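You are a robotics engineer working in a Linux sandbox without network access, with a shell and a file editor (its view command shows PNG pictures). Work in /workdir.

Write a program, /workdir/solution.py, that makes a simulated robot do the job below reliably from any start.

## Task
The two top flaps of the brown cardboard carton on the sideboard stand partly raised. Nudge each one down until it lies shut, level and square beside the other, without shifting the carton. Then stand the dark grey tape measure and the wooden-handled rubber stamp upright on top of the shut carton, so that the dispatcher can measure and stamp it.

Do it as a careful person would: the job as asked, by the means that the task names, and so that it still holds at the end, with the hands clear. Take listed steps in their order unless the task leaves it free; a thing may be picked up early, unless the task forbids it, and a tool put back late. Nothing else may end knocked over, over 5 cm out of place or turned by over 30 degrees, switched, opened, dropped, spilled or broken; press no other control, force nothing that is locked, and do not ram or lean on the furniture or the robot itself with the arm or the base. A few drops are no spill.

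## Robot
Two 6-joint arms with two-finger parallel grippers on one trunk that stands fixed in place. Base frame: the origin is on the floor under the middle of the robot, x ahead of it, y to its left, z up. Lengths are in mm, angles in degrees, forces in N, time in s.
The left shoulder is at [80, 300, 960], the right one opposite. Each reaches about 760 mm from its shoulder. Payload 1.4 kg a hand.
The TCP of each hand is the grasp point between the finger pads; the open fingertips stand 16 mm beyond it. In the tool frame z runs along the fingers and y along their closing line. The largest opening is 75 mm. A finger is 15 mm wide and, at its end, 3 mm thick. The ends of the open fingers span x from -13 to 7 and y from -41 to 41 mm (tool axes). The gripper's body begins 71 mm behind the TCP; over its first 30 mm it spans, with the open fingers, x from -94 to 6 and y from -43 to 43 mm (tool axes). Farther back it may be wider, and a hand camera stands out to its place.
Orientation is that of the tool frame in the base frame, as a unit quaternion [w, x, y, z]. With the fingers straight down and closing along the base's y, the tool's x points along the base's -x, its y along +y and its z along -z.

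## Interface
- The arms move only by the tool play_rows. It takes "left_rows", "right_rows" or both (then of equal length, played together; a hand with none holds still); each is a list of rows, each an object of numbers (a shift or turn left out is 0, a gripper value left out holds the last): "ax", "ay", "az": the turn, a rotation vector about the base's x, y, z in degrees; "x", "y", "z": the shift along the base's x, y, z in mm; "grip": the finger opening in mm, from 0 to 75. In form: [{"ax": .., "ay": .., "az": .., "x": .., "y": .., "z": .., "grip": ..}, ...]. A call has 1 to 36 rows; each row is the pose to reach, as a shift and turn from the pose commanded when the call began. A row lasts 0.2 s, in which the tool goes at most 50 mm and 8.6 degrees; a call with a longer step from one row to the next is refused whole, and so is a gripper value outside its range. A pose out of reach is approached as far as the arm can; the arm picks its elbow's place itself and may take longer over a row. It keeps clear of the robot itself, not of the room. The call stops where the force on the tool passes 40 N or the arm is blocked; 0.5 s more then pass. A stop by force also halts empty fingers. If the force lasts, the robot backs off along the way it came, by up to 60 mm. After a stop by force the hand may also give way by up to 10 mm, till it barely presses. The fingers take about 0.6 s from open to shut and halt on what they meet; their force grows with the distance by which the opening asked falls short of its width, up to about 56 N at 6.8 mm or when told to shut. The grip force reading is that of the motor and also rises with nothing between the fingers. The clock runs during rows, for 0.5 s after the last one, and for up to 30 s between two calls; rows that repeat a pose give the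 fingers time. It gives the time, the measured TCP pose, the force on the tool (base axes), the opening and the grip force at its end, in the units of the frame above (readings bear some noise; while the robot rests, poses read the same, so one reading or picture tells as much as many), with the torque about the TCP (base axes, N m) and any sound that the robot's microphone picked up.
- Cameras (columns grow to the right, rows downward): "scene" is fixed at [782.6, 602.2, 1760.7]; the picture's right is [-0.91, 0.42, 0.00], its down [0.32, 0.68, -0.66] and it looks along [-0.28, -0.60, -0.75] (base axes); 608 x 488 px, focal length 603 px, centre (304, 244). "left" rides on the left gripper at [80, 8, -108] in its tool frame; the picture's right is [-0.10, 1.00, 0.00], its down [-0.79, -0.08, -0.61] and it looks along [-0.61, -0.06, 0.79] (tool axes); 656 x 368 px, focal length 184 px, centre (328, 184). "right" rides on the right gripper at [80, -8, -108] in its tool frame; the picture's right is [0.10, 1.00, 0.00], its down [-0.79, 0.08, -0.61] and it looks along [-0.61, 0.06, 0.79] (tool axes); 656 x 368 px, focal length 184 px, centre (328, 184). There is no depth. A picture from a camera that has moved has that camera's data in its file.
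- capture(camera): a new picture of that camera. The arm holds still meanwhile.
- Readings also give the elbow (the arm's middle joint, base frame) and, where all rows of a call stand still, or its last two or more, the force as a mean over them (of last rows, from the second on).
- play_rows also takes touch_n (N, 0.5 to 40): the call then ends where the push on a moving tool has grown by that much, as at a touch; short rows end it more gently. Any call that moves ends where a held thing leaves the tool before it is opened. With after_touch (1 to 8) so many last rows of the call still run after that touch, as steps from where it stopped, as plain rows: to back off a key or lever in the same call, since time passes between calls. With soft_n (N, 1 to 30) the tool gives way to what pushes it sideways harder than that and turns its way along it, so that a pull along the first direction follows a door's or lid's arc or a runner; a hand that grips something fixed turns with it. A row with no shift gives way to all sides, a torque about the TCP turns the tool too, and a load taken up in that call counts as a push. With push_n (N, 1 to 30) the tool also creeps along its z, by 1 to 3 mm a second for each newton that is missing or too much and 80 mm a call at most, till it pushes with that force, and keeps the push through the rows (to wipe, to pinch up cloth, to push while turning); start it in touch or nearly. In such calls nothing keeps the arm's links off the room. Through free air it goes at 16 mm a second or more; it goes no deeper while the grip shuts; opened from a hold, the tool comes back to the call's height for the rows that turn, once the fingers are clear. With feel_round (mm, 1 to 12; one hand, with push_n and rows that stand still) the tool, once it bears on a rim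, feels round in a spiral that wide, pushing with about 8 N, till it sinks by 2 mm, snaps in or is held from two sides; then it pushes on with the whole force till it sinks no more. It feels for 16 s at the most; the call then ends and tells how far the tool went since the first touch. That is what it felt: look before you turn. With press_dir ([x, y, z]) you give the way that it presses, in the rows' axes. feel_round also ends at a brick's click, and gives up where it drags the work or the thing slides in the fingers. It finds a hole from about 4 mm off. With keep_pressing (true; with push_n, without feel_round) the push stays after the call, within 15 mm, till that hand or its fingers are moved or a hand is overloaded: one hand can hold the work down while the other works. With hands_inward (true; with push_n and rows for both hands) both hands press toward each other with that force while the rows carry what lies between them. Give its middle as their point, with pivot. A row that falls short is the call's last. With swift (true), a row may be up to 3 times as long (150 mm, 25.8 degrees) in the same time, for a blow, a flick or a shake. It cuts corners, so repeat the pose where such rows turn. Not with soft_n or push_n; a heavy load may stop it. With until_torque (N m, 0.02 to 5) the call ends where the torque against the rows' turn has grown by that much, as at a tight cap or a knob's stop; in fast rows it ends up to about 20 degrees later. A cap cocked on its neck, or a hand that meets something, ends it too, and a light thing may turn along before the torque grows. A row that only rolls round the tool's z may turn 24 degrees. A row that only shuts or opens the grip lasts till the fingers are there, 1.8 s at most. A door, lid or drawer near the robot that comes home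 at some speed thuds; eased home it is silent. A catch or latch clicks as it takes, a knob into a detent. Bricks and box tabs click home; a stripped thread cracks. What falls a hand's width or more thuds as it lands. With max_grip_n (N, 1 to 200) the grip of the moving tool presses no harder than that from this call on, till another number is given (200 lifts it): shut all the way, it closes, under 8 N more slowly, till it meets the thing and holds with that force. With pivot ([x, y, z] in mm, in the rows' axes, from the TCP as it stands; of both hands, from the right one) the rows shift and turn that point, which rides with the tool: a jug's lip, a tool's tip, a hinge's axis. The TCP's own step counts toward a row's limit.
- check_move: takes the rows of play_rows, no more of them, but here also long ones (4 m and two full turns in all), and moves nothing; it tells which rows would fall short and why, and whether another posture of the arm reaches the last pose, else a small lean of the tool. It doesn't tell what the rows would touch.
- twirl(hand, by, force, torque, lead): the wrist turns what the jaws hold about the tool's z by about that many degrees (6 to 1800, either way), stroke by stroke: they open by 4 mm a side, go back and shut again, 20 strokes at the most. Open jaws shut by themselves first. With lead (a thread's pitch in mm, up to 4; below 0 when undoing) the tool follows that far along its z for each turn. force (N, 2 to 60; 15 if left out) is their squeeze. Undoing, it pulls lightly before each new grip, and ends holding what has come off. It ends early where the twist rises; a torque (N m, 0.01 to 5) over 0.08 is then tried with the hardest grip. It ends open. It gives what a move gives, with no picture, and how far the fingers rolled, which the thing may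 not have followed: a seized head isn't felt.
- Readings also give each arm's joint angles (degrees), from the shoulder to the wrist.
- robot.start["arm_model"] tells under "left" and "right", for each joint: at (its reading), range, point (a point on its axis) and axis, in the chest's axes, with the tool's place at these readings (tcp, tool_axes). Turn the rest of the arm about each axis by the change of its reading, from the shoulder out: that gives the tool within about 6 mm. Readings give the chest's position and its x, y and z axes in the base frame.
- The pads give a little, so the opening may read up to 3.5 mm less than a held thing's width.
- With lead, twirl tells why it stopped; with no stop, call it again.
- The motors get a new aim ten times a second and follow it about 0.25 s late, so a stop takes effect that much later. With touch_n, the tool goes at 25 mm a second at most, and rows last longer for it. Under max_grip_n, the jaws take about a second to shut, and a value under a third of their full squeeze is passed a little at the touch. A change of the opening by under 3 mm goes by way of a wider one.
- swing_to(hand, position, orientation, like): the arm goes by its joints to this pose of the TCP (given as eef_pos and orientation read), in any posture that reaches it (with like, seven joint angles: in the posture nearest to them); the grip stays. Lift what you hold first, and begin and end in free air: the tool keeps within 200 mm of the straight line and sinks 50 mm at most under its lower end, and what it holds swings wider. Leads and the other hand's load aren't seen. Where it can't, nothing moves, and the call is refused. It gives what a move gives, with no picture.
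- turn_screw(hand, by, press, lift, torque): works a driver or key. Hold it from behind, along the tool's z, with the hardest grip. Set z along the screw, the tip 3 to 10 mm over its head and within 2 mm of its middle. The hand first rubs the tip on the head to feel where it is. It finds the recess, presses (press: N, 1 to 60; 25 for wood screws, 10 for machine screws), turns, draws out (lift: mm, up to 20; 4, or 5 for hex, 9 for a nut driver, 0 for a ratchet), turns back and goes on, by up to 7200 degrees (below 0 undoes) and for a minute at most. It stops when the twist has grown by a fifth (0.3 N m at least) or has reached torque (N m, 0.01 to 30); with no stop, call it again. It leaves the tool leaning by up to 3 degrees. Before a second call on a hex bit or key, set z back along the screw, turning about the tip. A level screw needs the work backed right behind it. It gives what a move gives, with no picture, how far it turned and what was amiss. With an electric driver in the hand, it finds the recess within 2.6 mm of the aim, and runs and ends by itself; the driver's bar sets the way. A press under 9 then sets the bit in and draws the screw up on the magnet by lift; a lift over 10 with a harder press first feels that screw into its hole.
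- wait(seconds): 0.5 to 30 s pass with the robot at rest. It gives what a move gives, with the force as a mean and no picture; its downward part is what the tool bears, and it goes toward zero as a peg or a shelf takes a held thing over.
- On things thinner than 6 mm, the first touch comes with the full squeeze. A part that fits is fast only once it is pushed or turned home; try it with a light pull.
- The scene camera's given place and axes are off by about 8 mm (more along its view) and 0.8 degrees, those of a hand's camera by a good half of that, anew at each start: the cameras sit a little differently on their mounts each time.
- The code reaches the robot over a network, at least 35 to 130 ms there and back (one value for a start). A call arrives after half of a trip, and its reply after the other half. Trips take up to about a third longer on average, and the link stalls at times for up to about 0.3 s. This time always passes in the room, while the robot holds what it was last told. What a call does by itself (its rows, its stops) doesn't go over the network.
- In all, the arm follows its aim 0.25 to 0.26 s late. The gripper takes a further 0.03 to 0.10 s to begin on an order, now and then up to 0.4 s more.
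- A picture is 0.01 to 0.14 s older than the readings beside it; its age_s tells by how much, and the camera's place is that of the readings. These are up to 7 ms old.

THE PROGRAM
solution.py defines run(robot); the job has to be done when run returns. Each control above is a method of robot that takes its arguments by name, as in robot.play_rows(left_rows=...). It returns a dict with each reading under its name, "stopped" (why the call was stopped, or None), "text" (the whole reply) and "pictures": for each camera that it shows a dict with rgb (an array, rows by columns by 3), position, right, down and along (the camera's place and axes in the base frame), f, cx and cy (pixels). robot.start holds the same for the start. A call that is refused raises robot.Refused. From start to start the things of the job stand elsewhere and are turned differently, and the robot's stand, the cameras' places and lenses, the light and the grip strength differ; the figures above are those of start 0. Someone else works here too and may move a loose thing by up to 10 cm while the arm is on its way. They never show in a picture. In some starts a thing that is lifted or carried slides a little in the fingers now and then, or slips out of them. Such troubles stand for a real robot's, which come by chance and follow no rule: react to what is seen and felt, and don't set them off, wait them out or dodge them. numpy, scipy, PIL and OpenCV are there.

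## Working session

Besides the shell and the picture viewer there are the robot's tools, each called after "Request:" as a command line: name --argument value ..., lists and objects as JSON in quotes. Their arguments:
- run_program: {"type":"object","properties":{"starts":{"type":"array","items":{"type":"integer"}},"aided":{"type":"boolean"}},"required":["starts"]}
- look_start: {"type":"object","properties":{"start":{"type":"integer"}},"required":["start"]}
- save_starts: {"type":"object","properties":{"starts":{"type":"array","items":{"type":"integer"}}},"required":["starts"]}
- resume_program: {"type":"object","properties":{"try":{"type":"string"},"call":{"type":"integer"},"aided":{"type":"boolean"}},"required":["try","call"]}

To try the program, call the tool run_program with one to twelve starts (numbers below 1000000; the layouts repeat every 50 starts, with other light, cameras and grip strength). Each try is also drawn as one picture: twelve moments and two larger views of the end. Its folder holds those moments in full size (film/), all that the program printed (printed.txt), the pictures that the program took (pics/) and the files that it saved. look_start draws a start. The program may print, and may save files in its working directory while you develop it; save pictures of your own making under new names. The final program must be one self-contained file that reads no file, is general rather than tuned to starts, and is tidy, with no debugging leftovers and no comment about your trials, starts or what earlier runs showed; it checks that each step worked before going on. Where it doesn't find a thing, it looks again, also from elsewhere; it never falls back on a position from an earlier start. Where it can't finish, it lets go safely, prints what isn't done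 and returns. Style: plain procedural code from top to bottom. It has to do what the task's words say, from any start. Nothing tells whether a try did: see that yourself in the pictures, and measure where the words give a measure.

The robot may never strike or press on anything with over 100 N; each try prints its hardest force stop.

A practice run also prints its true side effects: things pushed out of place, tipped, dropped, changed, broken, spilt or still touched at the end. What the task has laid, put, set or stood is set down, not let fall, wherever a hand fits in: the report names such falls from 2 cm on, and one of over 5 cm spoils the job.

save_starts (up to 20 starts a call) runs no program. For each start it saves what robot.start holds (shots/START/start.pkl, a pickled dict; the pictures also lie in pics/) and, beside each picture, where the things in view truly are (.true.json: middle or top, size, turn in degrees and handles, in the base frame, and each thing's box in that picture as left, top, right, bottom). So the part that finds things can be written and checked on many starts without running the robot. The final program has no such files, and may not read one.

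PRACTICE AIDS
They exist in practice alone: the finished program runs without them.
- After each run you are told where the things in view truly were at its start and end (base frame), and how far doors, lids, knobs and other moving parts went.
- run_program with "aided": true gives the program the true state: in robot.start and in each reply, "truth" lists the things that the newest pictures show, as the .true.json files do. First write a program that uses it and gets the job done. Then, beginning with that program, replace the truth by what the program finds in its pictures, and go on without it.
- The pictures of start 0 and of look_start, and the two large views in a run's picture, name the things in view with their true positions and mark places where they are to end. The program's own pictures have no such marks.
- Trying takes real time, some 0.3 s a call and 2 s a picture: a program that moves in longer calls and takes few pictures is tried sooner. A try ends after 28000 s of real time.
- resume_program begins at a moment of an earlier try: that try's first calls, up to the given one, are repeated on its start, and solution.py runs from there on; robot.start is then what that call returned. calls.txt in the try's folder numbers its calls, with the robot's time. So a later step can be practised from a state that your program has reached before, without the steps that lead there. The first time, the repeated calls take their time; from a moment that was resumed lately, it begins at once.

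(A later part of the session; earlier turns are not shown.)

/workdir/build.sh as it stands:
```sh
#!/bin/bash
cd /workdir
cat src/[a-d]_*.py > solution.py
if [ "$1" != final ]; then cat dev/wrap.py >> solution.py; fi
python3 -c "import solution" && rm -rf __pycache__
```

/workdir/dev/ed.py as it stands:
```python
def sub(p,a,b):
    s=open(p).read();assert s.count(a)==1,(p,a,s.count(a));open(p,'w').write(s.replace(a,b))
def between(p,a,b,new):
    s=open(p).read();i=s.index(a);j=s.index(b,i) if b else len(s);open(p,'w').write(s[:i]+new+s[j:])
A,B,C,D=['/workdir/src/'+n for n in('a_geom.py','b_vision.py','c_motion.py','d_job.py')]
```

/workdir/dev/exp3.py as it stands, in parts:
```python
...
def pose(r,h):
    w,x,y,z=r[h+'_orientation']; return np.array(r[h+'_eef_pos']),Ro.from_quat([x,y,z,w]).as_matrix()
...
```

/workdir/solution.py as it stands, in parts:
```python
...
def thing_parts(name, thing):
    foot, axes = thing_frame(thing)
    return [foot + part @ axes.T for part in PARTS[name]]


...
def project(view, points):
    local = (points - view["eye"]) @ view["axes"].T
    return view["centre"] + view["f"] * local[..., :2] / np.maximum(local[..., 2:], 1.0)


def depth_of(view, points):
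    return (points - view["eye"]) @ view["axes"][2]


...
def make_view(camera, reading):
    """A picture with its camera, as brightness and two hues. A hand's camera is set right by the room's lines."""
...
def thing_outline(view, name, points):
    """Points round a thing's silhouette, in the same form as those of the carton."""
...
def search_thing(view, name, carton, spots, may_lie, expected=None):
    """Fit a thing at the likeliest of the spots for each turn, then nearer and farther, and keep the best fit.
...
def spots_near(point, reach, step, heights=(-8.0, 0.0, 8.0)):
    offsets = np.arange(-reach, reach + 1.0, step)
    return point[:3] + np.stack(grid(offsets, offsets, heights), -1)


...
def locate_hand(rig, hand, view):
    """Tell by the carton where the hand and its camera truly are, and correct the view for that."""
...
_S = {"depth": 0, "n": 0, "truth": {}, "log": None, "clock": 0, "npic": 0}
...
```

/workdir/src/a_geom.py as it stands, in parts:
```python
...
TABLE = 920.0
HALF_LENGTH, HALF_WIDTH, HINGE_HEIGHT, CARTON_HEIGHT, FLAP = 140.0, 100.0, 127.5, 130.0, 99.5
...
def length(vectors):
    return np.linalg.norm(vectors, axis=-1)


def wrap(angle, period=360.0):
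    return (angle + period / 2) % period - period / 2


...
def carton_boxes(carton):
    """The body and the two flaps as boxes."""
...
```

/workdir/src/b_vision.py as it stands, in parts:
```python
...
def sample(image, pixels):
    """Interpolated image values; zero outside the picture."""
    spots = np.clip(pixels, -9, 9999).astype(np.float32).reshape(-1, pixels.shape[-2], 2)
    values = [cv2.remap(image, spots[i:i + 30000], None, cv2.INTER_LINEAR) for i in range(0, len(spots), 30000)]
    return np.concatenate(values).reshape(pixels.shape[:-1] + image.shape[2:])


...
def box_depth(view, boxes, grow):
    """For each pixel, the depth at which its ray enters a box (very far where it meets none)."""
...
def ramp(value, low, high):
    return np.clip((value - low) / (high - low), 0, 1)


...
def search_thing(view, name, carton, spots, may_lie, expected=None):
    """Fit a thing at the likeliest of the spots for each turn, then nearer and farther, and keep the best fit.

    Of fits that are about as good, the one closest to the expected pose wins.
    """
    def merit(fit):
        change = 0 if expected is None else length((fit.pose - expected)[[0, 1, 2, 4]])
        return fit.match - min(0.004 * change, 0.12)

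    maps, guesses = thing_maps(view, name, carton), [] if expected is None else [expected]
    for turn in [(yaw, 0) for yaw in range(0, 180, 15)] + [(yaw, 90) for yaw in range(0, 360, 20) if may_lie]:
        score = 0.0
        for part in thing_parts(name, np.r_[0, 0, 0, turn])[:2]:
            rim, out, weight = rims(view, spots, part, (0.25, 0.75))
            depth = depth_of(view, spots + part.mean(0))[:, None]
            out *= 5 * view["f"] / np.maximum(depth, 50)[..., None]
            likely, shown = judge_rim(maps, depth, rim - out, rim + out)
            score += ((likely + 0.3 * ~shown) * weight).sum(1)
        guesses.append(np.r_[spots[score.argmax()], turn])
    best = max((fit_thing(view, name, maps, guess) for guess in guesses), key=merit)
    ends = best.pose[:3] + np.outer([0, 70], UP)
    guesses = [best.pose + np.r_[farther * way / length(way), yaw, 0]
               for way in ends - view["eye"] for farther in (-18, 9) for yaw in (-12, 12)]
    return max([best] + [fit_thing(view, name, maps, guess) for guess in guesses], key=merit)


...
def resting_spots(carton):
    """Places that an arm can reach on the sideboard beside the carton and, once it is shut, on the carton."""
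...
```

```bash
cd /workdir && cat > dev/crop.py <<'E'
import sys,pickle,re,numpy as np,cv2
sys.path.insert(0,'/workdir')
import solution as S
np.set_printoptions(precision=0,suppress=True)
def truth(c,name):
    t=c['truth'][name]; p=np.r_[t['centre'][:2],t['foot_top_z'][0]]
    if t['tilt']<45: return np.r_[p,t['yaw'],0]
    if 'handles' in t: h=np.array(t['handles'][0])-t['centre']; return np.r_[p-[*(h[:2]*4/22),0],np.degrees(np.arctan2(h[1],h[0]))+90,90]
    return np.r_[p,t['yaw'],90]
def load(d,call):
    for l in open(f'runs/{d}/log.txt'):
        m=re.match(r'\[\s*(\d+).*capture .* pic (\d+)',l)
        if m and int(m.group(1))>=call: break
    c=pickle.load(open(f'runs/{d}/cap%03d.pkl'%int(m.group(2)),'rb')); return c,view_of(c)
def view_of(c):
    v=S.make_view(c['camera'],c['reading']); v.update(c['rig']['cameras'][c['camera']])
    if c['camera']!='scene': S.locate_hand(c['rig'],c['camera'],v)
    return v
S._S['log']=open('/dev/null','w')
if __name__=='__main__':
  ims=[]
  for a in sys.argv[1:]:
    d,call,n=a.split(':'); name=S.TAPE if n=='t' else S.STAMP; c,v=load(d,int(call)); t=truth(c,name)
    f=S.search_thing(v,name,c['rig']['carton'],S.spots_near(t,40,4),True); print(a,c['camera'],t,f.pose,'%.2f'%f.match)
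    q=S.project(v,t[:3]+30*S.UP); r=int(max(40,70*v['f']/S.depth_of(v,t[:3]))); k=160/r
    M=np.array([[k,0,160-k*q[0]],[0,k,160-k*q[1]]]); im=cv2.warpAffine(v['rgb'],M,(320,320),flags=cv2.INTER_CUBIC)
    P=np.vstack(S.thing_parts(name,f.pose)); a_,b,s=S.thing_outline(v,name,P)
    if len(a_):
      for p in S.project(v,P[a_]+s[:,None]*(P[b]-P[a_]))[::2]: cv2.circle(im,tuple((M@np.r_[p,1]).astype(int).tolist()),1,(0,255,0),-1)
    ims.append(im)
  while len(ims)%4: ims.append(ims[0]*0)
  cv2.imwrite('/tmp/a.png',np.vstack([np.hstack(ims[i:i+4]) for i in range(0,len(ims),4)])[...,::-1])
E
./build.sh; python3 dev/crop.py 014_start3018:{108,113,117,118}:s 014_start3024:{102,104,112,161}:s 014_start3026:{109,110,111,130,146,156,159,169}:s; for d in 3024 3026; do grep -A1 "find_anew =>" runs/014_start$d/log.txt | grep -o "stamp=.*" | sed -E 's/\.[0-9]?//g; s/ +/ /g; s/stamp=//' | tr '\n' ' '; echo; done
```

```text
014_start3018:108:s left [ 626.   28. 1050.  -64.    0.] [ 601.   43. 1057.  129.    0.] 0.55
014_start3018:113:s scene [ 626.   28. 1050.  -64.    0.] [ 631.  -11. 1045.   97.   90.] 0.37
014_start3018:117:s left [ 626.   28. 1050.  -64.    0.] [ 574.   -6. 1063.  209.   90.] 0.30
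014_start3018:118:s right [ 626.   28. 1050.  -64.    0.] [ 651.   48. 1040.   46.    0.] 0.60
014_start3024:102:s left [ 587.   39. 1050.  -54.    0.] [ 569.   19. 1061.  224.   90.] 0.49
014_start3024:104:s scene [ 587.   39. 1050.  -54.    0.] [ 587.   35. 1035.   56.   90.] 0.43
014_start3024:112:s left [ 587.   39. 1050.  -54.    0.] [ 547.    4. 1049.  170.   -0.] 0.11
014_start3024:161:s scene [ 587.   39. 1050.  -54.    0.] [ 599.   33. 1035.   84.   90.] 0.41
014_start3026:109:s left [547.  83. 919.  65.  90.] [538.  86. 919.  65.  90.] 0.42
014_start3026:110:s right [547.  83. 919.  65.  90.] [531.  99. 911.   0.   0.] 0.00
014_start3026:111:s scene [547.  83. 919.  65.  90.] [544.  84. 920.  65.  90.] 0.66
014_start3026:130:s left [547.  83. 919.  65.  90.] [532.  91. 929.  66.  90.] 0.45
014_start3026:146:s left [547.  83. 919.  65.  90.] [539. 103. 911.   0.   0.] 0.00
014_start3026:156:s left [547.  83. 919.  65.  90.] [587.  71. 911.   0.   0.] 0.00
014_start3026:159:s left [547.  83. 919.  65.  90.] [535.  71. 927.   0.   0.] 0.00
014_start3026:169:s left [547.  83. 919.  65.  90.] [569.  37. 921. 137.   0.] 0.20
[612 275 931 141 0 ]} [513 -51 932 66 0 ]} [517 -7 931 121 -0 ]} [513 -46 919 104 -0 ]} [517 -51 916 94 0 ]} [505 -68 930 289 90 ]} [ 570 5 1049 288 90 ]} [512 -48 932 72 -0 ]} [ 559 9 1051 41 -0 ]} [ 571 24 1052 90 -0 ]} 
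[ 438 109 1088 86 0 ]} [ 606 8 1048 77 90 ]} [ 596 -50 1046 88 90 ]} [ 558 -21 1051 214 90 ]} [ 551 -21 1047 223 90 ]} [ 569 12 1052 -1 90 ]} [ 577 -4 1049 9 90 ]} [ 603 -80 1047 9 90 ]} [ 596 -70 1048 10 90 ]} [ 604 -59 1049 84 90 ]} 
```

View /tmp/a.png

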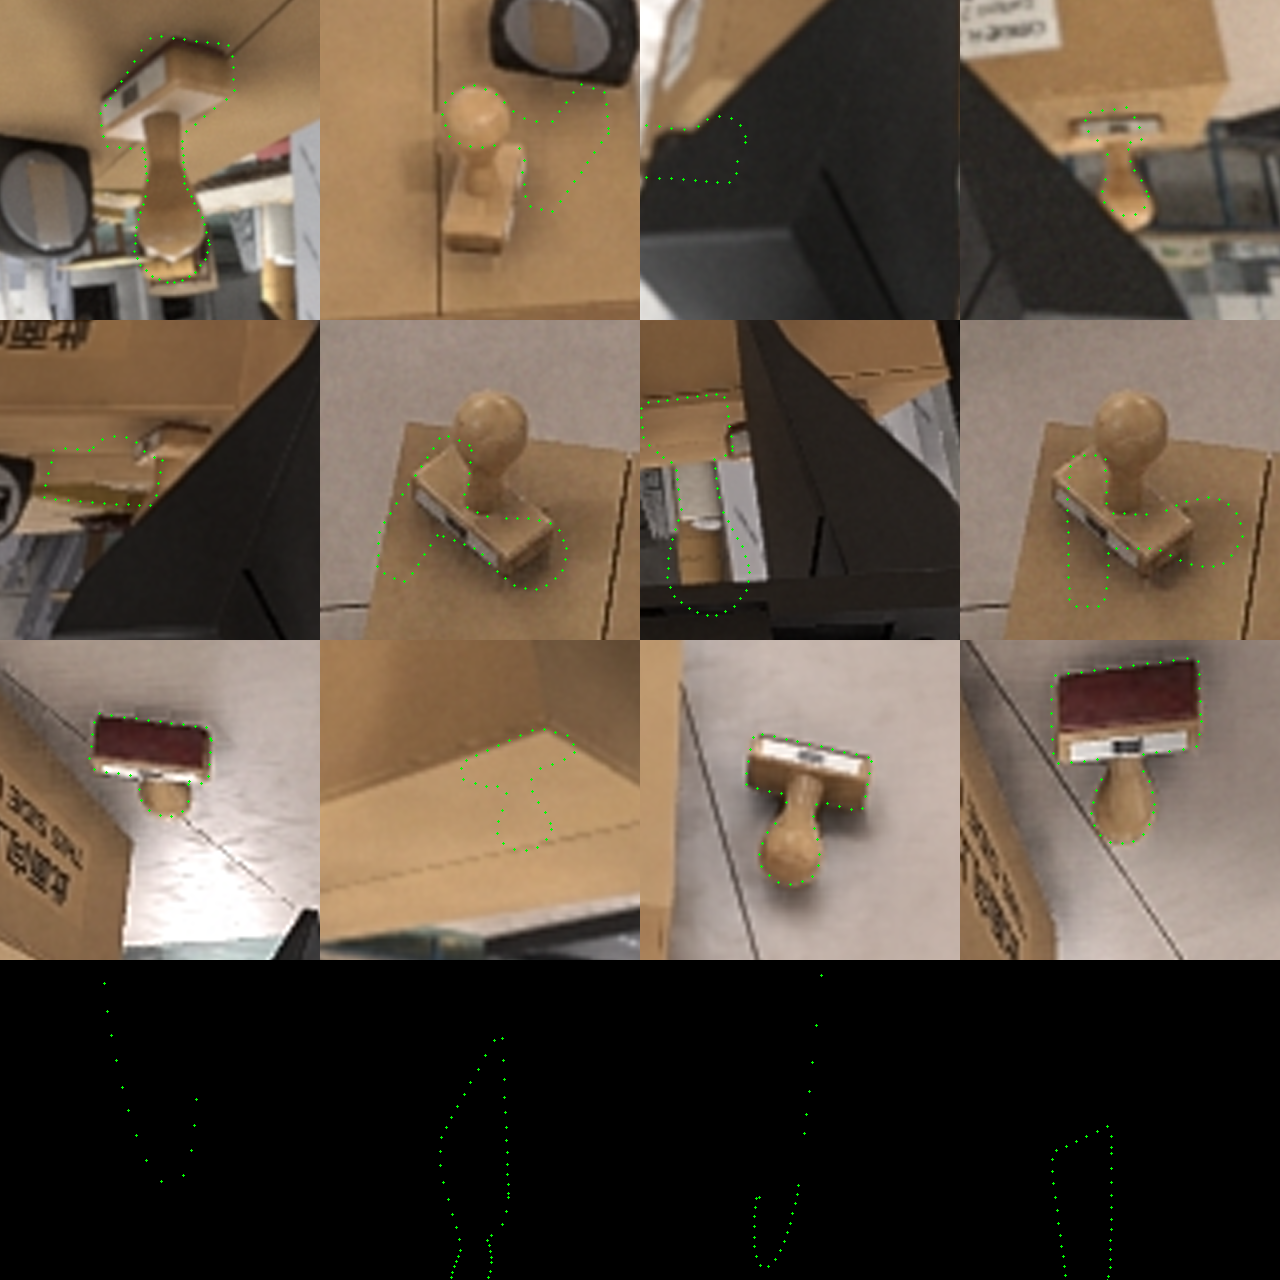

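```bash
cd /workdir && cat > dev/ds2.py <<'E'
import sys,glob,os,pickle,numpy as np
sys.path.insert(0,'/workdir/dev')
from crop import *
os.makedirs('/tmp/ds2',exist_ok=True); n=0
import collections; cnt=collections.Counter()
for d in sorted(sum([glob.glob(f'runs/{k}_*') for k in sys.argv[1:]],[])):
    seen=set()
    for f in sorted(glob.glob(d+'/cap*.pkl'))[8:]:
        c=pickle.load(open(f,'rb')); r=c['reading']; cam=c['camera']
        if any(r[h+'_gripper_force']>8 and r[h+'_opening']>10 for h in S.SIDE) or c['rig']['carton'][4:].max()>6: continue
        if 'ground' not in c['rig']['cameras'][cam]: continue
        v=None
        for name in S.PARTS:
            if name not in c['truth']: continue
            t=truth(c,name)
            if t[2]<1000 and t[4]==0: continue
            key=(name,cam,tuple((t[:3]//10)),tuple(np.array(r['pictures'][cam]['position'])//40))
            if key in seen: continue
            seen.add(key); v=v or view_of(c)
            P=np.vstack(S.thing_parts(name,t)); vis=(S.sample(v['free'],S.project(v,P))>.9)&(S.depth_of(v,P)>50)&(S.sample(S.box_depth(v,S.carton_boxes(c['rig']['carton']),0),S.project(v,P))>S.depth_of(v,P)-15)
            if vis.mean()<0.7: continue
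            kind=name[0]+('L' if t[4] else 'U')+('^' if t[2]>1000 else '_')+('scene' if cam=='scene' else 'near' if S.length(v['eye']-t[:3])<260 else 'far'); cnt[kind]+=1
            w={k:x for k,x in v.items() if k!='colour'}; w['free']=w['free'].astype(np.uint8)
            pickle.dump((w,name,t,c['rig']['carton']),open(f'/tmp/ds2/{kind}_{d[5:]}_{f[-7:]}','wb'))
print(sorted(cnt.items()))
E
cat > dev/t20.py <<'E'
import sys,glob,os,pickle,numpy as np,collections,multiprocessing as mp,time
sys.path.insert(0,'/workdir/dev')
from crop import *
cv2.setNumThreads(1)
def get(f):
    v,name,t,carton=pickle.load(open(f,'rb')); v['free']=v['free'].astype(np.float32)
    red, green, blue = cv2.split(np.log(cv2.GaussianBlur(v["rgb"].astype(np.float32), (0, 0), 0.7) + 8)); v["colour"] = np.dstack([(red + green + blue) / 3, red - green, green - blue])
    return v,name,t,carton
def one(f):
    v,name,t,carton=get(f); sp=S.resting_spots(carton); sp=sp[np.argsort(S.length(sp[:,:2]-t[:2]-[30,30]))[:600]]
    fit=S.search_thing(v,name,carton,sp,True); e=fit.pose-t; u=t[:3]+30*S.UP-v['eye']; u/=S.length(u)
    ok=abs(e[4])<9 and S.length(np.cross(e[:3],u))<12 and abs(e[:3]@u)<40
    return f.split('/')[-1],ok,fit.match,e[:3]@u,S.wrap(e[3],180),e[4]
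if __name__=='__main__':
    R=collections.defaultdict(list); t0=time.time(); F=collections.defaultdict(list)
    for f in sorted(glob.glob('/tmp/ds2/'+sys.argv[1]+'*')): F[f.split('/')[-1].rsplit('_',3)[0]].append(f)
    for r in mp.Pool(2).imap(one,sum([v[-30:] for v in F.values()],[])): R[r[0].rsplit('_',3)[0]].append(r)
    for k,v in R.items():
        g=[r for r in v if r[1]]; m=np.array([r[2:5] for r in g]).reshape(-1,3)
        print(k,'%d/%d'%(len(g),len(v)),'match %.2f %.2f depth %.0f+-%.0f yaw %.0f'%(m[:,0].min(),np.median(m[:,0]),m[:,1].mean(),m[:,1].std(),abs(m[:,2]).max()) if len(g) else '','bad',' '.join('%.2f%s'%(r[2],'L' if r[5]>9 else 'U' if r[5]<-9 else '')+(':'+r[0][-13:-4] if r[2]>.5 else '') for r in sorted([r for r in v if not r[1]],key=lambda r:-r[2])[:5]))
    print('%.0fs'%(time.time()-t0))
E
export OMP_NUM_THREADS=1 OPENBLAS_NUM_THREADS=1; python3 dev/ds2.py 011 012 014 && python3 dev/t20.py ''
```

```text
[('rL^far', 5), ('rL^near', 3), ('rL^scene', 2), ('rL_far', 9), ('rL_near', 25), ('rL_scene', 8), ('rU^far', 18), ('rU^near', 31), ('rU^scene', 33), ('tL_far', 3), ('tL_near', 3), ('tL_scene', 1), ('tU^far', 115), ('tU^near', 41), ('tU^scene', 34)]
rL^far 2/5 match 0.32 0.48 depth -15+-2 yaw 1 bad 0.38 0.26 0.25
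rL^near 0/3  bad 0.58:t3030_028 0.41 0.36
rL^scene 0/2  bad 0.39 0.38
rL_far 4/9 match 0.56 0.71 depth 0+-8 yaw 2 bad 0.59:t3026_027 0.58:t3026_031 0.48U 0.39U 0.33U
rL_near 20/25 match 0.57 0.74 depth 1+-5 yaw 3 bad 0.59:t3013_031 0.45U 0.41 0.31 0.26
rL_scene 7/8 match 0.68 0.74 depth -7+-9 yaw 1 bad 0.02
rU^far 6/18 match 0.48 0.69 depth -23+-13 yaw 84 bad 0.78:rt410_068 0.75:art38_020 0.66L:t3024_067 0.46 0.44L
rU^near 27/30 match 0.39 0.69 depth 0+-7 yaw 90 bad 0.47L 0.29 0.26L
rU^scene 5/30 match 0.39 0.47 depth 2+-12 yaw 86 bad 0.47L 0.39 0.36L 0.36 0.36L
tL_far 3/3 match 0.76 0.86 depth 4+-5 yaw 1 bad 
tL_near 3/3 match 0.69 0.70 depth -7+-5 yaw 2 bad 
tL_scene 1/1 match 0.81 0.81 depth 2+-0 yaw 0 bad 
tU^far 22/30 match 0.55 0.70 depth 1+-10 yaw 48 bad 0.70:t3030_036 0.70:t3033_017 0.65L:t3020_022 0.65:t3030_018 0.64:t3020_025
tU^near 27/30 match 0.58 0.77 depth 3+-9 yaw 43 bad 0.68:t3015_016 0.65:t3030_016 0.65:77709_015
tU^scene 29/30 match 0.52 0.77 depth -2+-11 yaw 7 bad 0.88:art38_021
74s
```

```bash
cd /workdir && cat > dev/e.py <<'E'
import sys; sys.path.insert(0,'/workdir/dev')
from ed import *
sub(B,'''            score += ((likely + 0.3 * ~shown) * weight).sum(1)
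''','''            step = length(sample(view["colour"], rim - out) - sample(view["colour"], rim + out))
            score += ((likely * ramp(step, 0.03, 0.12) + 0.3 * ~shown) * weight).sum(1)
''')
E
python3 dev/e.py; ./build.sh; export OMP_NUM_THREADS=1 OPENBLAS_NUM_THREADS=1; python3 dev/t20.py r; cat > /tmp/t21.py <<'E'
import sys; sys.path.insert(0,'/workdir/dev')
from t20 import *
for k in ('rL^near','rL^scene','rL_far','rL_near','rU^scene'):
    o=[]
    for f in sorted(glob.glob('/tmp/ds2/'+k+'*'))[-30:]:
        v,name,t,carton=get(f); o.append(S.search_thing(v,name,carton,t[None,:3],t[4]>0,t).match)
    print(k,np.sort(o)*100)
E
python3 /tmp/t21.py
```

```text
rL^far 5/5 match 0.42 0.50 depth -7+-9 yaw 26 bad 
rL^near 2/3 match 0.54 0.55 depth 4+-2 yaw 0 bad 0.58:t3030_028
rL^scene 0/2  bad 0.62:t3030_021 0.61:rt308_020
rL_far 7/9 match 0.41 0.56 depth -3+-9 yaw 2 bad 0.58:t3026_031 0.48U
rL_near 23/25 match 0.46 0.65 depth -0+-5 yaw 3 bad 0.59:t3013_031 0.41
rL_scene 8/8 match 0.66 0.74 depth -6+-9 yaw 1 bad 
rU^far 11/18 match 0.48 0.66 depth -19+-14 yaw 84 bad 0.78:rt410_068 0.78:t3018_042 0.75:art38_020 0.73:art30_025 0.67L:t5011_028
rU^near 30/30 match 0.56 0.69 depth 1+-4 yaw 7 bad 
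rU^scene 17/30 match 0.47 0.64 depth -14+-14 yaw 26 bad 0.63:t3020_040 0.59:t3012_031 0.58:t3030_041 0.58L:art38_021 0.54L:rt410_062
57s
rL^near [57. 58. 60.]
rL^scene [63. 74.]
rL_far [41. 43. 43. 44. 47. 55. 64. 77. 83.]
rL_near [44. 49. 52. 57. 59. 60. 60. 61. 61. 61. 61. 64. 65. 73. 73. 78. 79. 83. 84. 85. 86. 87. 87. 88. 90.]
rU^scene [47. 49. 49. 50. 51. 51. 56. 58. 59. 59. 59. 60. 60. 60. 62. 63. 65. 66. 67. 67. 67. 67. 69. 69. 71. 71. 72. 74. 74. 74.]
```

```bash
cd /workdir && cat > dev/e.py <<'E'
import sys; sys.path.insert(0,'/workdir/dev')
from ed import *
sub(B,'''    Of fits that are about as good, the one closest to the expected pose wins.
''','''    Of fits that are about as good, the one closest to the expected pose and to a surface wins.
''')
sub(B,'''        return fit.match - min(0.004 * change, 0.12)
''','''        return fit.match - min(0.004 * change, 0.12) - 0.003 * abs(wrap(fit.pose[2] - TABLE, CARTON_HEIGHT))
''')
E
python3 dev/e.py; ./build.sh; export OMP_NUM_THREADS=1 OPENBLAS_NUM_THREADS=1; python3 dev/t20.py ''; cat > /tmp/t21.py <<'E'
import sys; sys.path.insert(0,'/workdir/dev')
from t20 import *
def g(f):
    v,name,t,carton=get(f); p=f.split('_'); c=pickle.load(open('runs/%s_%s/cap%s'%tuple(p[-3:]),'rb'))
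    if S.STAMP not in c['truth']: return
    s=truth(c,S.STAMP)
    sp=S.resting_spots(carton); sp=sp[S.length(sp[:,:2]-s[:2])>100]
    if s[2]>1000: return
    fit=S.search_thing(v,S.STAMP,carton,sp,True); return '%.0f%s%s'%(fit.match*100,'UL'[int(fit.pose[4]>9)],'_^'[int(fit.pose[2]>1000)])
for k in ('tU^near','tU^far','tU^scene'):
    print(k,*sorted(filter(None,mp.Pool(2).map(g,sorted(glob.glob('/tmp/ds2/'+k+'*'))[-30:])),reverse=True))
E
python3 /tmp/t21.py
```

```text
rL^far 5/5 match 0.42 0.50 depth -7+-9 yaw 26 bad 
rL^near 2/3 match 0.54 0.55 depth 4+-2 yaw 0 bad 0.58:t3030_028
rL^scene 0/2  bad 0.59:rt308_020 0.58:t3030_021
rL_far 7/9 match 0.41 0.56 depth -3+-4 yaw 2 bad 0.58:t3026_031 0.48U
rL_near 23/25 match 0.46 0.65 depth -0+-5 yaw 3 bad 0.58:t3013_031 0.41
rL_scene 8/8 match 0.66 0.74 depth -6+-3 yaw 1 bad 
rU^far 11/18 match 0.48 0.66 depth -20+-11 yaw 84 bad 0.78:rt410_068 0.78:t3018_042 0.75:art38_020 0.73:art30_025 0.67L:t5011_028
rU^near 30/30 match 0.56 0.69 depth 1+-4 yaw 7 bad 
rU^scene 17/30 match 0.46 0.63 depth -7+-7 yaw 26 bad 0.61:t3020_040 0.59:t3012_031 0.58:t3030_041 0.54L:art38_021 0.53L:rt410_062
tL_far 3/3 match 0.76 0.85 depth 2+-2 yaw 1 bad 
tL_near 3/3 match 0.69 0.70 depth -8+-4 yaw 1 bad 
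tL_scene 1/1 match 0.80 0.80 depth -5+-0 yaw 0 bad 
tU^far 22/30 match 0.55 0.70 depth -1+-10 yaw 52 bad 0.70:t3030_036 0.70:t3033_017 0.65L:t3020_022 0.65:t3030_018 0.64:t3020_025
tU^near 27/30 match 0.58 0.77 depth 1+-7 yaw 43 bad 0.68:t3015_016 0.65:t3030_016 0.65:77709_015
tU^scene 29/30 match 0.52 0.77 depth -3+-5 yaw 7 bad 0.86:art38_021
82s
tU^near 48L_ 43L_ 40L_ 39L^ 38U^ 37U_ 36L^ 34U_ 34U_ 32U_ 32U_ 31U_ 30U^ 30L^ 30L^ 29L_ 29L^ 28L^ 27U_ 27L^ 25L^ 25L^ 25L^ 23L^ 21L^
tU^far 69L^ 57L^ 53L^ 51L^ 47U_ 43L_ 42U_ 41U_ 41L_ 39U^ 39L^ 37L_ 37L_ 35U_ 34U_ 30L^ 30L^ 27U_ 23U_
tU^scene 44U^ 43L^ 39U^ 36U^ 35L^ 33L^ 33L^ 32L^ 31L^ 31L^ 31L^ 30U^ 30L^ 30L^ 29L^ 28L^ 28L^ 27L^ 27L^ 26U^ 25L^ 24U^
```

```bash
cd /workdir && ls . src dev runs | head -100 && cat build.sh && wc -l src/* && cat src/a_*.py
```

```text
.:
build.sh
dev
pics
runs
shots
solution.py
src
start0

dev:
avg.py
col.py
common.py
crop.py
data.py
ds.py
ds2.py
e.py
ed.py
exp1.py
exp2.py
exp3.py
g.png
g1.png
geo.py
grid.py
head.py
held.py
inject.py
kin.py
kin0.py
lg.sh
lib.py
m0.png
m12.png
m18.png
m24.png
m30.png
m36.png
m6.png
man.py
mont.py
rect.py
sim.py
st.py
sum.py
t1.py
t10.py
t11.py
t12.py
t13.py
t14.py
t15.py
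t16.py
t17.py
t18.py
t2.py
t20.py
t3.py
t4.py
t5.py
t6.py
t7.py
t8.py
t8s.txt
t8t.txt
t9.py
tab.py
vis0.py
wrap.py

runs:
003_start0
004_start0
005_start2
006_start5
007_start0
007_start1
007_start10
007_start11
007_start12
007_start2
007_start3
007_start4
007_start6
007_start7
007_start8
007_start9
008_start13
008_start14
008_start15
008_start16
008_start17
008_start18
009_start19
009_start20
009_start21
009_start22
009_start23
#!/bin/bash
cd /workdir
cat src/[a-d]_*.py > solution.py
if [ "$1" != final ]; then cat dev/wrap.py >> solution.py; fi
python3 -c "import solution" && rm -rf __pycache__
  239 src/a_geom.py
  354 src/b_vision.py
  170 src/c_motion.py
  542 src/d_job.py
 1305 total
"""Shut the carton's two flaps, then stand the tape measure and the stamp on it.

Lengths are in mm and angles in degrees, in the base frame unless stated.
A carton is [x, y, z, yaw, flap angle, flap angle]. A thing is [x, y, z, yaw, roll],
with roll 0 if it stands and 90 if it lies on its side. In both, x, y, z is the middle
of the side that it rests on.
"""
from collections import namedtuple

import cv2
import numpy as np
from scipy.spatial.transform import Rotation

UP = np.array([0.0, 0.0, 1.0])
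TABLE = 920.0
HALF_LENGTH, HALF_WIDTH, HINGE_HEIGHT, CARTON_HEIGHT, FLAP = 140.0, 100.0, 127.5, 130.0, 99.5
TAPE, STAMP = "tape measure", "rubber stamp"

SIDE = {"left": 1.0, "right": -1.0}
UPPER_ARM, FOREARM, FOREARM_BEND, WRIST = 264.0, 252.2, 13.76, 74.0
WRIST_TO_TCP = np.array([44.0, 0.0, 166.3])
JOINT_LOW = np.array([-100.0, -60.0, 27.0, -87.0, 4.0, -116.0])
JOINT_HIGH = np.array([100.0, 110.0, 165.0, 87.0, 176.0, 116.0])
WIDE = 75.0
SAG = 18.0

TILTS = np.arange(30.0, 82, 3)
GRASP_HEIGHTS = {TAPE: (45.0, 53.0), STAMP: (54.0, 59.0)}
LYING_GRASP_HEIGHT = {TAPE: 31.0, STAMP: 60.0}
LYING_HEADINGS = {TAPE: (0, 90, 180, 270), STAMP: (-40, -20, 0, 20, 40, 140, 160, 180, 200, 220)}
LYING_FOOT = np.array([0.0, 16.0, -35.0])
OPENINGS = (WIDE, 60.0, 48.0)
CARTON_MATCH, NEAR_MATCH, SEARCH_MATCH = 0.5, {TAPE: 0.45, STAMP: 0.38}, {TAPE: 0.6, STAMP: 0.38}
SHUT_ANGLE = 6.0
LOOKOUTS = (10.0, 40.0, -20.0)

Fit = namedtuple("Fit", "pose turn match support")


# ---------------------------------------------------------------- geometry

def rot(vector):
    return Rotation.from_rotvec(vector, degrees=True).as_matrix()


def rotvec(matrix):
    return Rotation.from_matrix(matrix).as_rotvec(degrees=True)


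def length(vectors):
    return np.linalg.norm(vectors, axis=-1)


def wrap(angle, period=360.0):
    return (angle + period / 2) % period - period / 2


def grid(*values):
    """All combinations of the values, one flat array for each."""
    return [a.ravel() for a in np.meshgrid(*values, indexing="ij")]


def attitude(heading, tilt, roll=0.0):
    """Tool axes with the fingers tilted from straight down toward a heading."""
    angles = np.stack(np.broadcast_arrays(heading, 180.0 - tilt, roll), -1)
    return Rotation.from_euler("ZYZ", angles, degrees=True).as_matrix()


def arm_base(hand):
    return np.array([60.0, 300.0 * SIDE[hand], 960.0])


def bearing(hand, point):
    way = point - arm_base(hand)
    return np.degrees(np.arctan2(way[..., 1], way[..., 0]))


def inverse(hand, position, axes):
    """Joint angles (elbow up) for tool poses; too far a pose gives a straight elbow."""
    wrist = position - axes @ WRIST_TO_TCP - arm_base(hand)
    swing = np.arctan2(wrist[..., 1], wrist[..., 0])
    out = np.stack([np.cos(swing), np.sin(swing), 0 * swing], -1)
    x, z = axes[..., 0] + 0 * out, axes[..., 2] + 0 * out
    pitch = np.arctan2((z * out).sum(-1), z[..., 2]) % (2 * np.pi)
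    yaw = np.arcsin(np.clip((z * np.cross(UP, out)).sum(-1), -1, 1))
    x0 = out * np.cos(pitch)[..., None] - UP * np.sin(pitch)[..., None]
    roll = np.arctan2((x * np.cross(z, x0)).sum(-1), (x * x0).sum(-1))
    r = length(wrist[..., :2]) - 20 - WRIST * np.sin(pitch)
    h = wrist[..., 2] - WRIST * np.cos(pitch)
    bend = np.arccos(np.clip((r * r + h * h - UPPER_ARM ** 2 - FOREARM ** 2) / (2 * UPPER_ARM * FOREARM), -1, 1))
    lean = np.arctan2(r, h) - np.arctan2(FOREARM * np.sin(bend), UPPER_ARM + FOREARM * np.cos(bend))
    elbow = bend + np.radians(FOREARM_BEND)
    return np.degrees(np.stack([swing, lean, elbow, pitch - lean - elbow, np.pi / 2 + yaw, roll], -1))


def forward(hand, joints):
    """Tool position, tool axes, elbow and wrist for joint angles."""
    swing, lean, elbow, pitch, yaw, roll = np.moveaxis(np.radians(joints), -1, 0)
    out = np.stack([np.cos(swing), np.sin(swing), 0 * swing], -1)

    def link(size, angle):
        return size * (out * np.sin(angle)[..., None] + UP * np.cos(angle)[..., None])

    elbow_at = arm_base(hand) + 20 * out + link(UPPER_ARM, lean)
    wrist_at = elbow_at + link(FOREARM, lean + elbow - np.radians(FOREARM_BEND))
    turn = Rotation.from_euler("ZYX", np.stack([swing, lean + elbow + pitch, np.pi / 2 - yaw], -1))
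    axes = (turn * Rotation.from_rotvec(roll[..., None] * UP)).as_matrix()
    return wrist_at + link(WRIST, lean + elbow + pitch) + axes @ WRIST_TO_TCP, axes, elbow_at, wrist_at


def joint_room(joints):
    return np.minimum(joints - JOINT_LOW, JOINT_HIGH - joints).min(-1)


def hand_balls(hand, opening):
    """Spheres (x, y, z, radius; tool axes) that cover fingers, gripper and camera stalk."""
    y, side = opening / 2, SIDE[hand]
    half = np.array([(0, y + 1, 13, 4), (-3, y + 1, -3, 8), (-4, y + 2, -17, 10), (-5, y + 4, -31, 12),
                     (-4, y + 9, -46, 12), (-4, y + 13, -61, 13), (-45, y + 4, -62, 13),
                     (-10, 28, -86, 18), (-45, 28, -86, 18), (-80, 28, -86, 18)])
    rest = [(-44, 0, -118, 36), (-44, 0, -166, 42), (20, 2 * side, -125, 13), (50, 5 * side, -117, 13),
            (80, 8 * side, -108, 16)]
    return np.vstack([half, half * [1, -1, 1, 1], rest])


def arm_balls(hand, joints, balls):
    """Centres and radii of the spheres that ride on the tool, followed by those of the arm."""
    position, axes, elbow, wrist = forward(hand, joints)
    centres = position[..., None, :] + balls[:, :3] @ np.swapaxes(axes, -1, -2)
    links = [elbow + t * (wrist - elbow) for t in np.linspace(0, 1, 7)]
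    links += [elbow + t * (arm_base(hand) - elbow) for t in (0.2, 0.4, 0.6)]
    knuckle, across = position - axes @ WRIST_TO_TCP, np.cross(UP, wrist - arm_base(hand))
    links.append(knuckle + 52 * np.cross((knuckle - wrist) / WRIST, across / length(across)[..., None]))
    return np.concatenate([centres, np.stack(links, -2)], -2), np.r_[balls[:, 3], [42.0] * len(links)]


def gaps(centres, radii, boxes):
    """Each sphere's distance from the sideboard's top and from boxes (middle, axes, half size)."""
    gap = np.hypot(np.maximum(280 - centres[..., 0], 0), np.maximum(centres[..., 2] - TABLE, 0))
    for middle, axes, half in boxes:
        over = abs((centres - middle) @ axes) - half
        gap = np.minimum(gap, length(np.maximum(over, 0)) + np.minimum(over.max(-1), 0))
    return gap - radii


def clearance(hand, joints, balls, boxes):
    return gaps(*arm_balls(hand, joints, balls), boxes).min(-1)


# ---------------------------------------------------------------- shapes

CARTON_FACES = [(0, 1, 2), (6, 7, 8), (0, 6, 2), (1, 7, 3), (2, 3, 4), (8, 9, 10), (2, 3, 8)]
CARTON_EDGES = [(0, 1), (2, 3), (4, 5), (0, 2), (1, 3), (6, 7), (8, 9), (10, 11), (6, 8), (7, 9),
                (0, 6), (1, 7), (2, 8), (3, 9)]
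FLAP_ENDS = [(2, 4), (3, 5), (8, 10), (9, 11)]


def axes_of(body):
    return rot(body[3] * UP)


def on_carton(carton, along, across, height):
    return np.stack(np.broadcast_arrays(along, across, height), -1) @ axes_of(carton).T + carton[:3]


def carton_corners(carton):
    """For each long side: the two ends of its foot, of its hinge and of its flap's free edge."""
    corners = []
    for side, angle in zip((1, -1), np.radians(carton[4:6])):
        for across, height in ((HALF_WIDTH, 0), (HALF_WIDTH, HINGE_HEIGHT),
                               (HALF_WIDTH - FLAP * np.cos(angle), HINGE_HEIGHT + FLAP * np.sin(angle))):
            corners += [(HALF_LENGTH, side * across, height), (-HALF_LENGTH, side * across, height)]
    return on_carton(carton, *np.transpose(corners))


def carton_boxes(carton):
    """The body and the two flaps as boxes."""
    axes, corners = axes_of(carton), carton_corners(carton)
    boxes = [(carton[:3] + UP * CARTON_HEIGHT / 2, axes, np.array([HALF_LENGTH, HALF_WIDTH, CARTON_HEIGHT / 2]))]
    for flap, angle in ((corners[2:6], -carton[4]), (corners[8:12], carton[5])):
        boxes.append((flap.mean(0), axes @ rot([angle, 0, 0]), np.array([HALF_LENGTH, FLAP / 2, 2.0])))
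    return boxes


def tape_parts():
    case = []
    for inset, y in ((0.0, 12.0), (3.0, 14.7)):
        outline = [(32.5, inset), (35.5 - inset, 3)]
        outline += [((35.5 - inset) * np.cos(a), 32.5 + (34.5 - inset) * np.sin(a)) for a in np.arange(6) * np.pi / 11]
        case += [(a * x, b * y, z) for x, z in outline for a in (1, -1) for b in (1, -1)]
    discs = [(26.5 * np.cos(a), y, 35.5 + 26.5 * np.sin(a)) for a in np.arange(12) * np.pi / 6 for y in (16.3, -16.3)]
    return [np.array(case + discs)]


def stamp_parts():
    def turned(profile):
        return np.array([(r * np.cos(a), r * np.sin(a), z) for r, z in profile for a in np.arange(14) * np.pi / 7])

    corner = (28.7, 13.3, 3), (30.2, 13.3, 5), (28.7, 14.8, 5), (30.2, 13.3, 16), (28.7, 14.8, 16), (28.2, 12.8, 18)
    block = [(a * x, b * y, z) for a in (1, -1) for b in (1, -1) for x, y, z in corner]
    knob = turned([(7.5, 40), (13.7, 54), (15.2, 63), (13.7, 68.5), (8, 74), (2, 76.5)])
    return [np.array(block), knob, turned([(7.8, 18), (7.3, 41)])]


PARTS = {TAPE: tape_parts(), STAMP: stamp_parts()}


def lies(thing):
    return thing[4] > 45


def thing_frame(thing):
    """The middle of a thing's foot, and its axes."""
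    axes = Rotation.from_euler("ZX", thing[..., 3:], degrees=True).as_matrix()
    return thing[..., :3] + (thing[..., 4:] > 45) * (axes @ LYING_FOOT), axes


def thing_at(foot, axes):
    """The thing that comes to rest when it is let go with this foot and these axes."""
    lying = axes[2, 2] < 0.7
    return np.r_[foot - lying * (axes @ LYING_FOOT), np.degrees(np.arctan2(axes[1, 0], axes[0, 0])), 90.0 * lying]


def thing_parts(name, thing):
    foot, axes = thing_frame(thing)
    return [foot + part @ axes.T for part in PARTS[name]]


def thing_boxes(name, thing):
    foot, axes = thing_frame(thing)
    return [(foot + axes @ (part.max(0) + part.min(0)) / 2, axes, np.ptp(part, axis=0) / 2) for part in PARTS[name]]


def grasp_point(thing, height):
    """Where the TCP goes to hold a thing at that height over its foot, with the fingertips off the ground."""
    foot, axes = thing_frame(thing)
    return foot + np.multiply.outer(height, axes[:, 2]) + 8 * UP * lies(thing)
```

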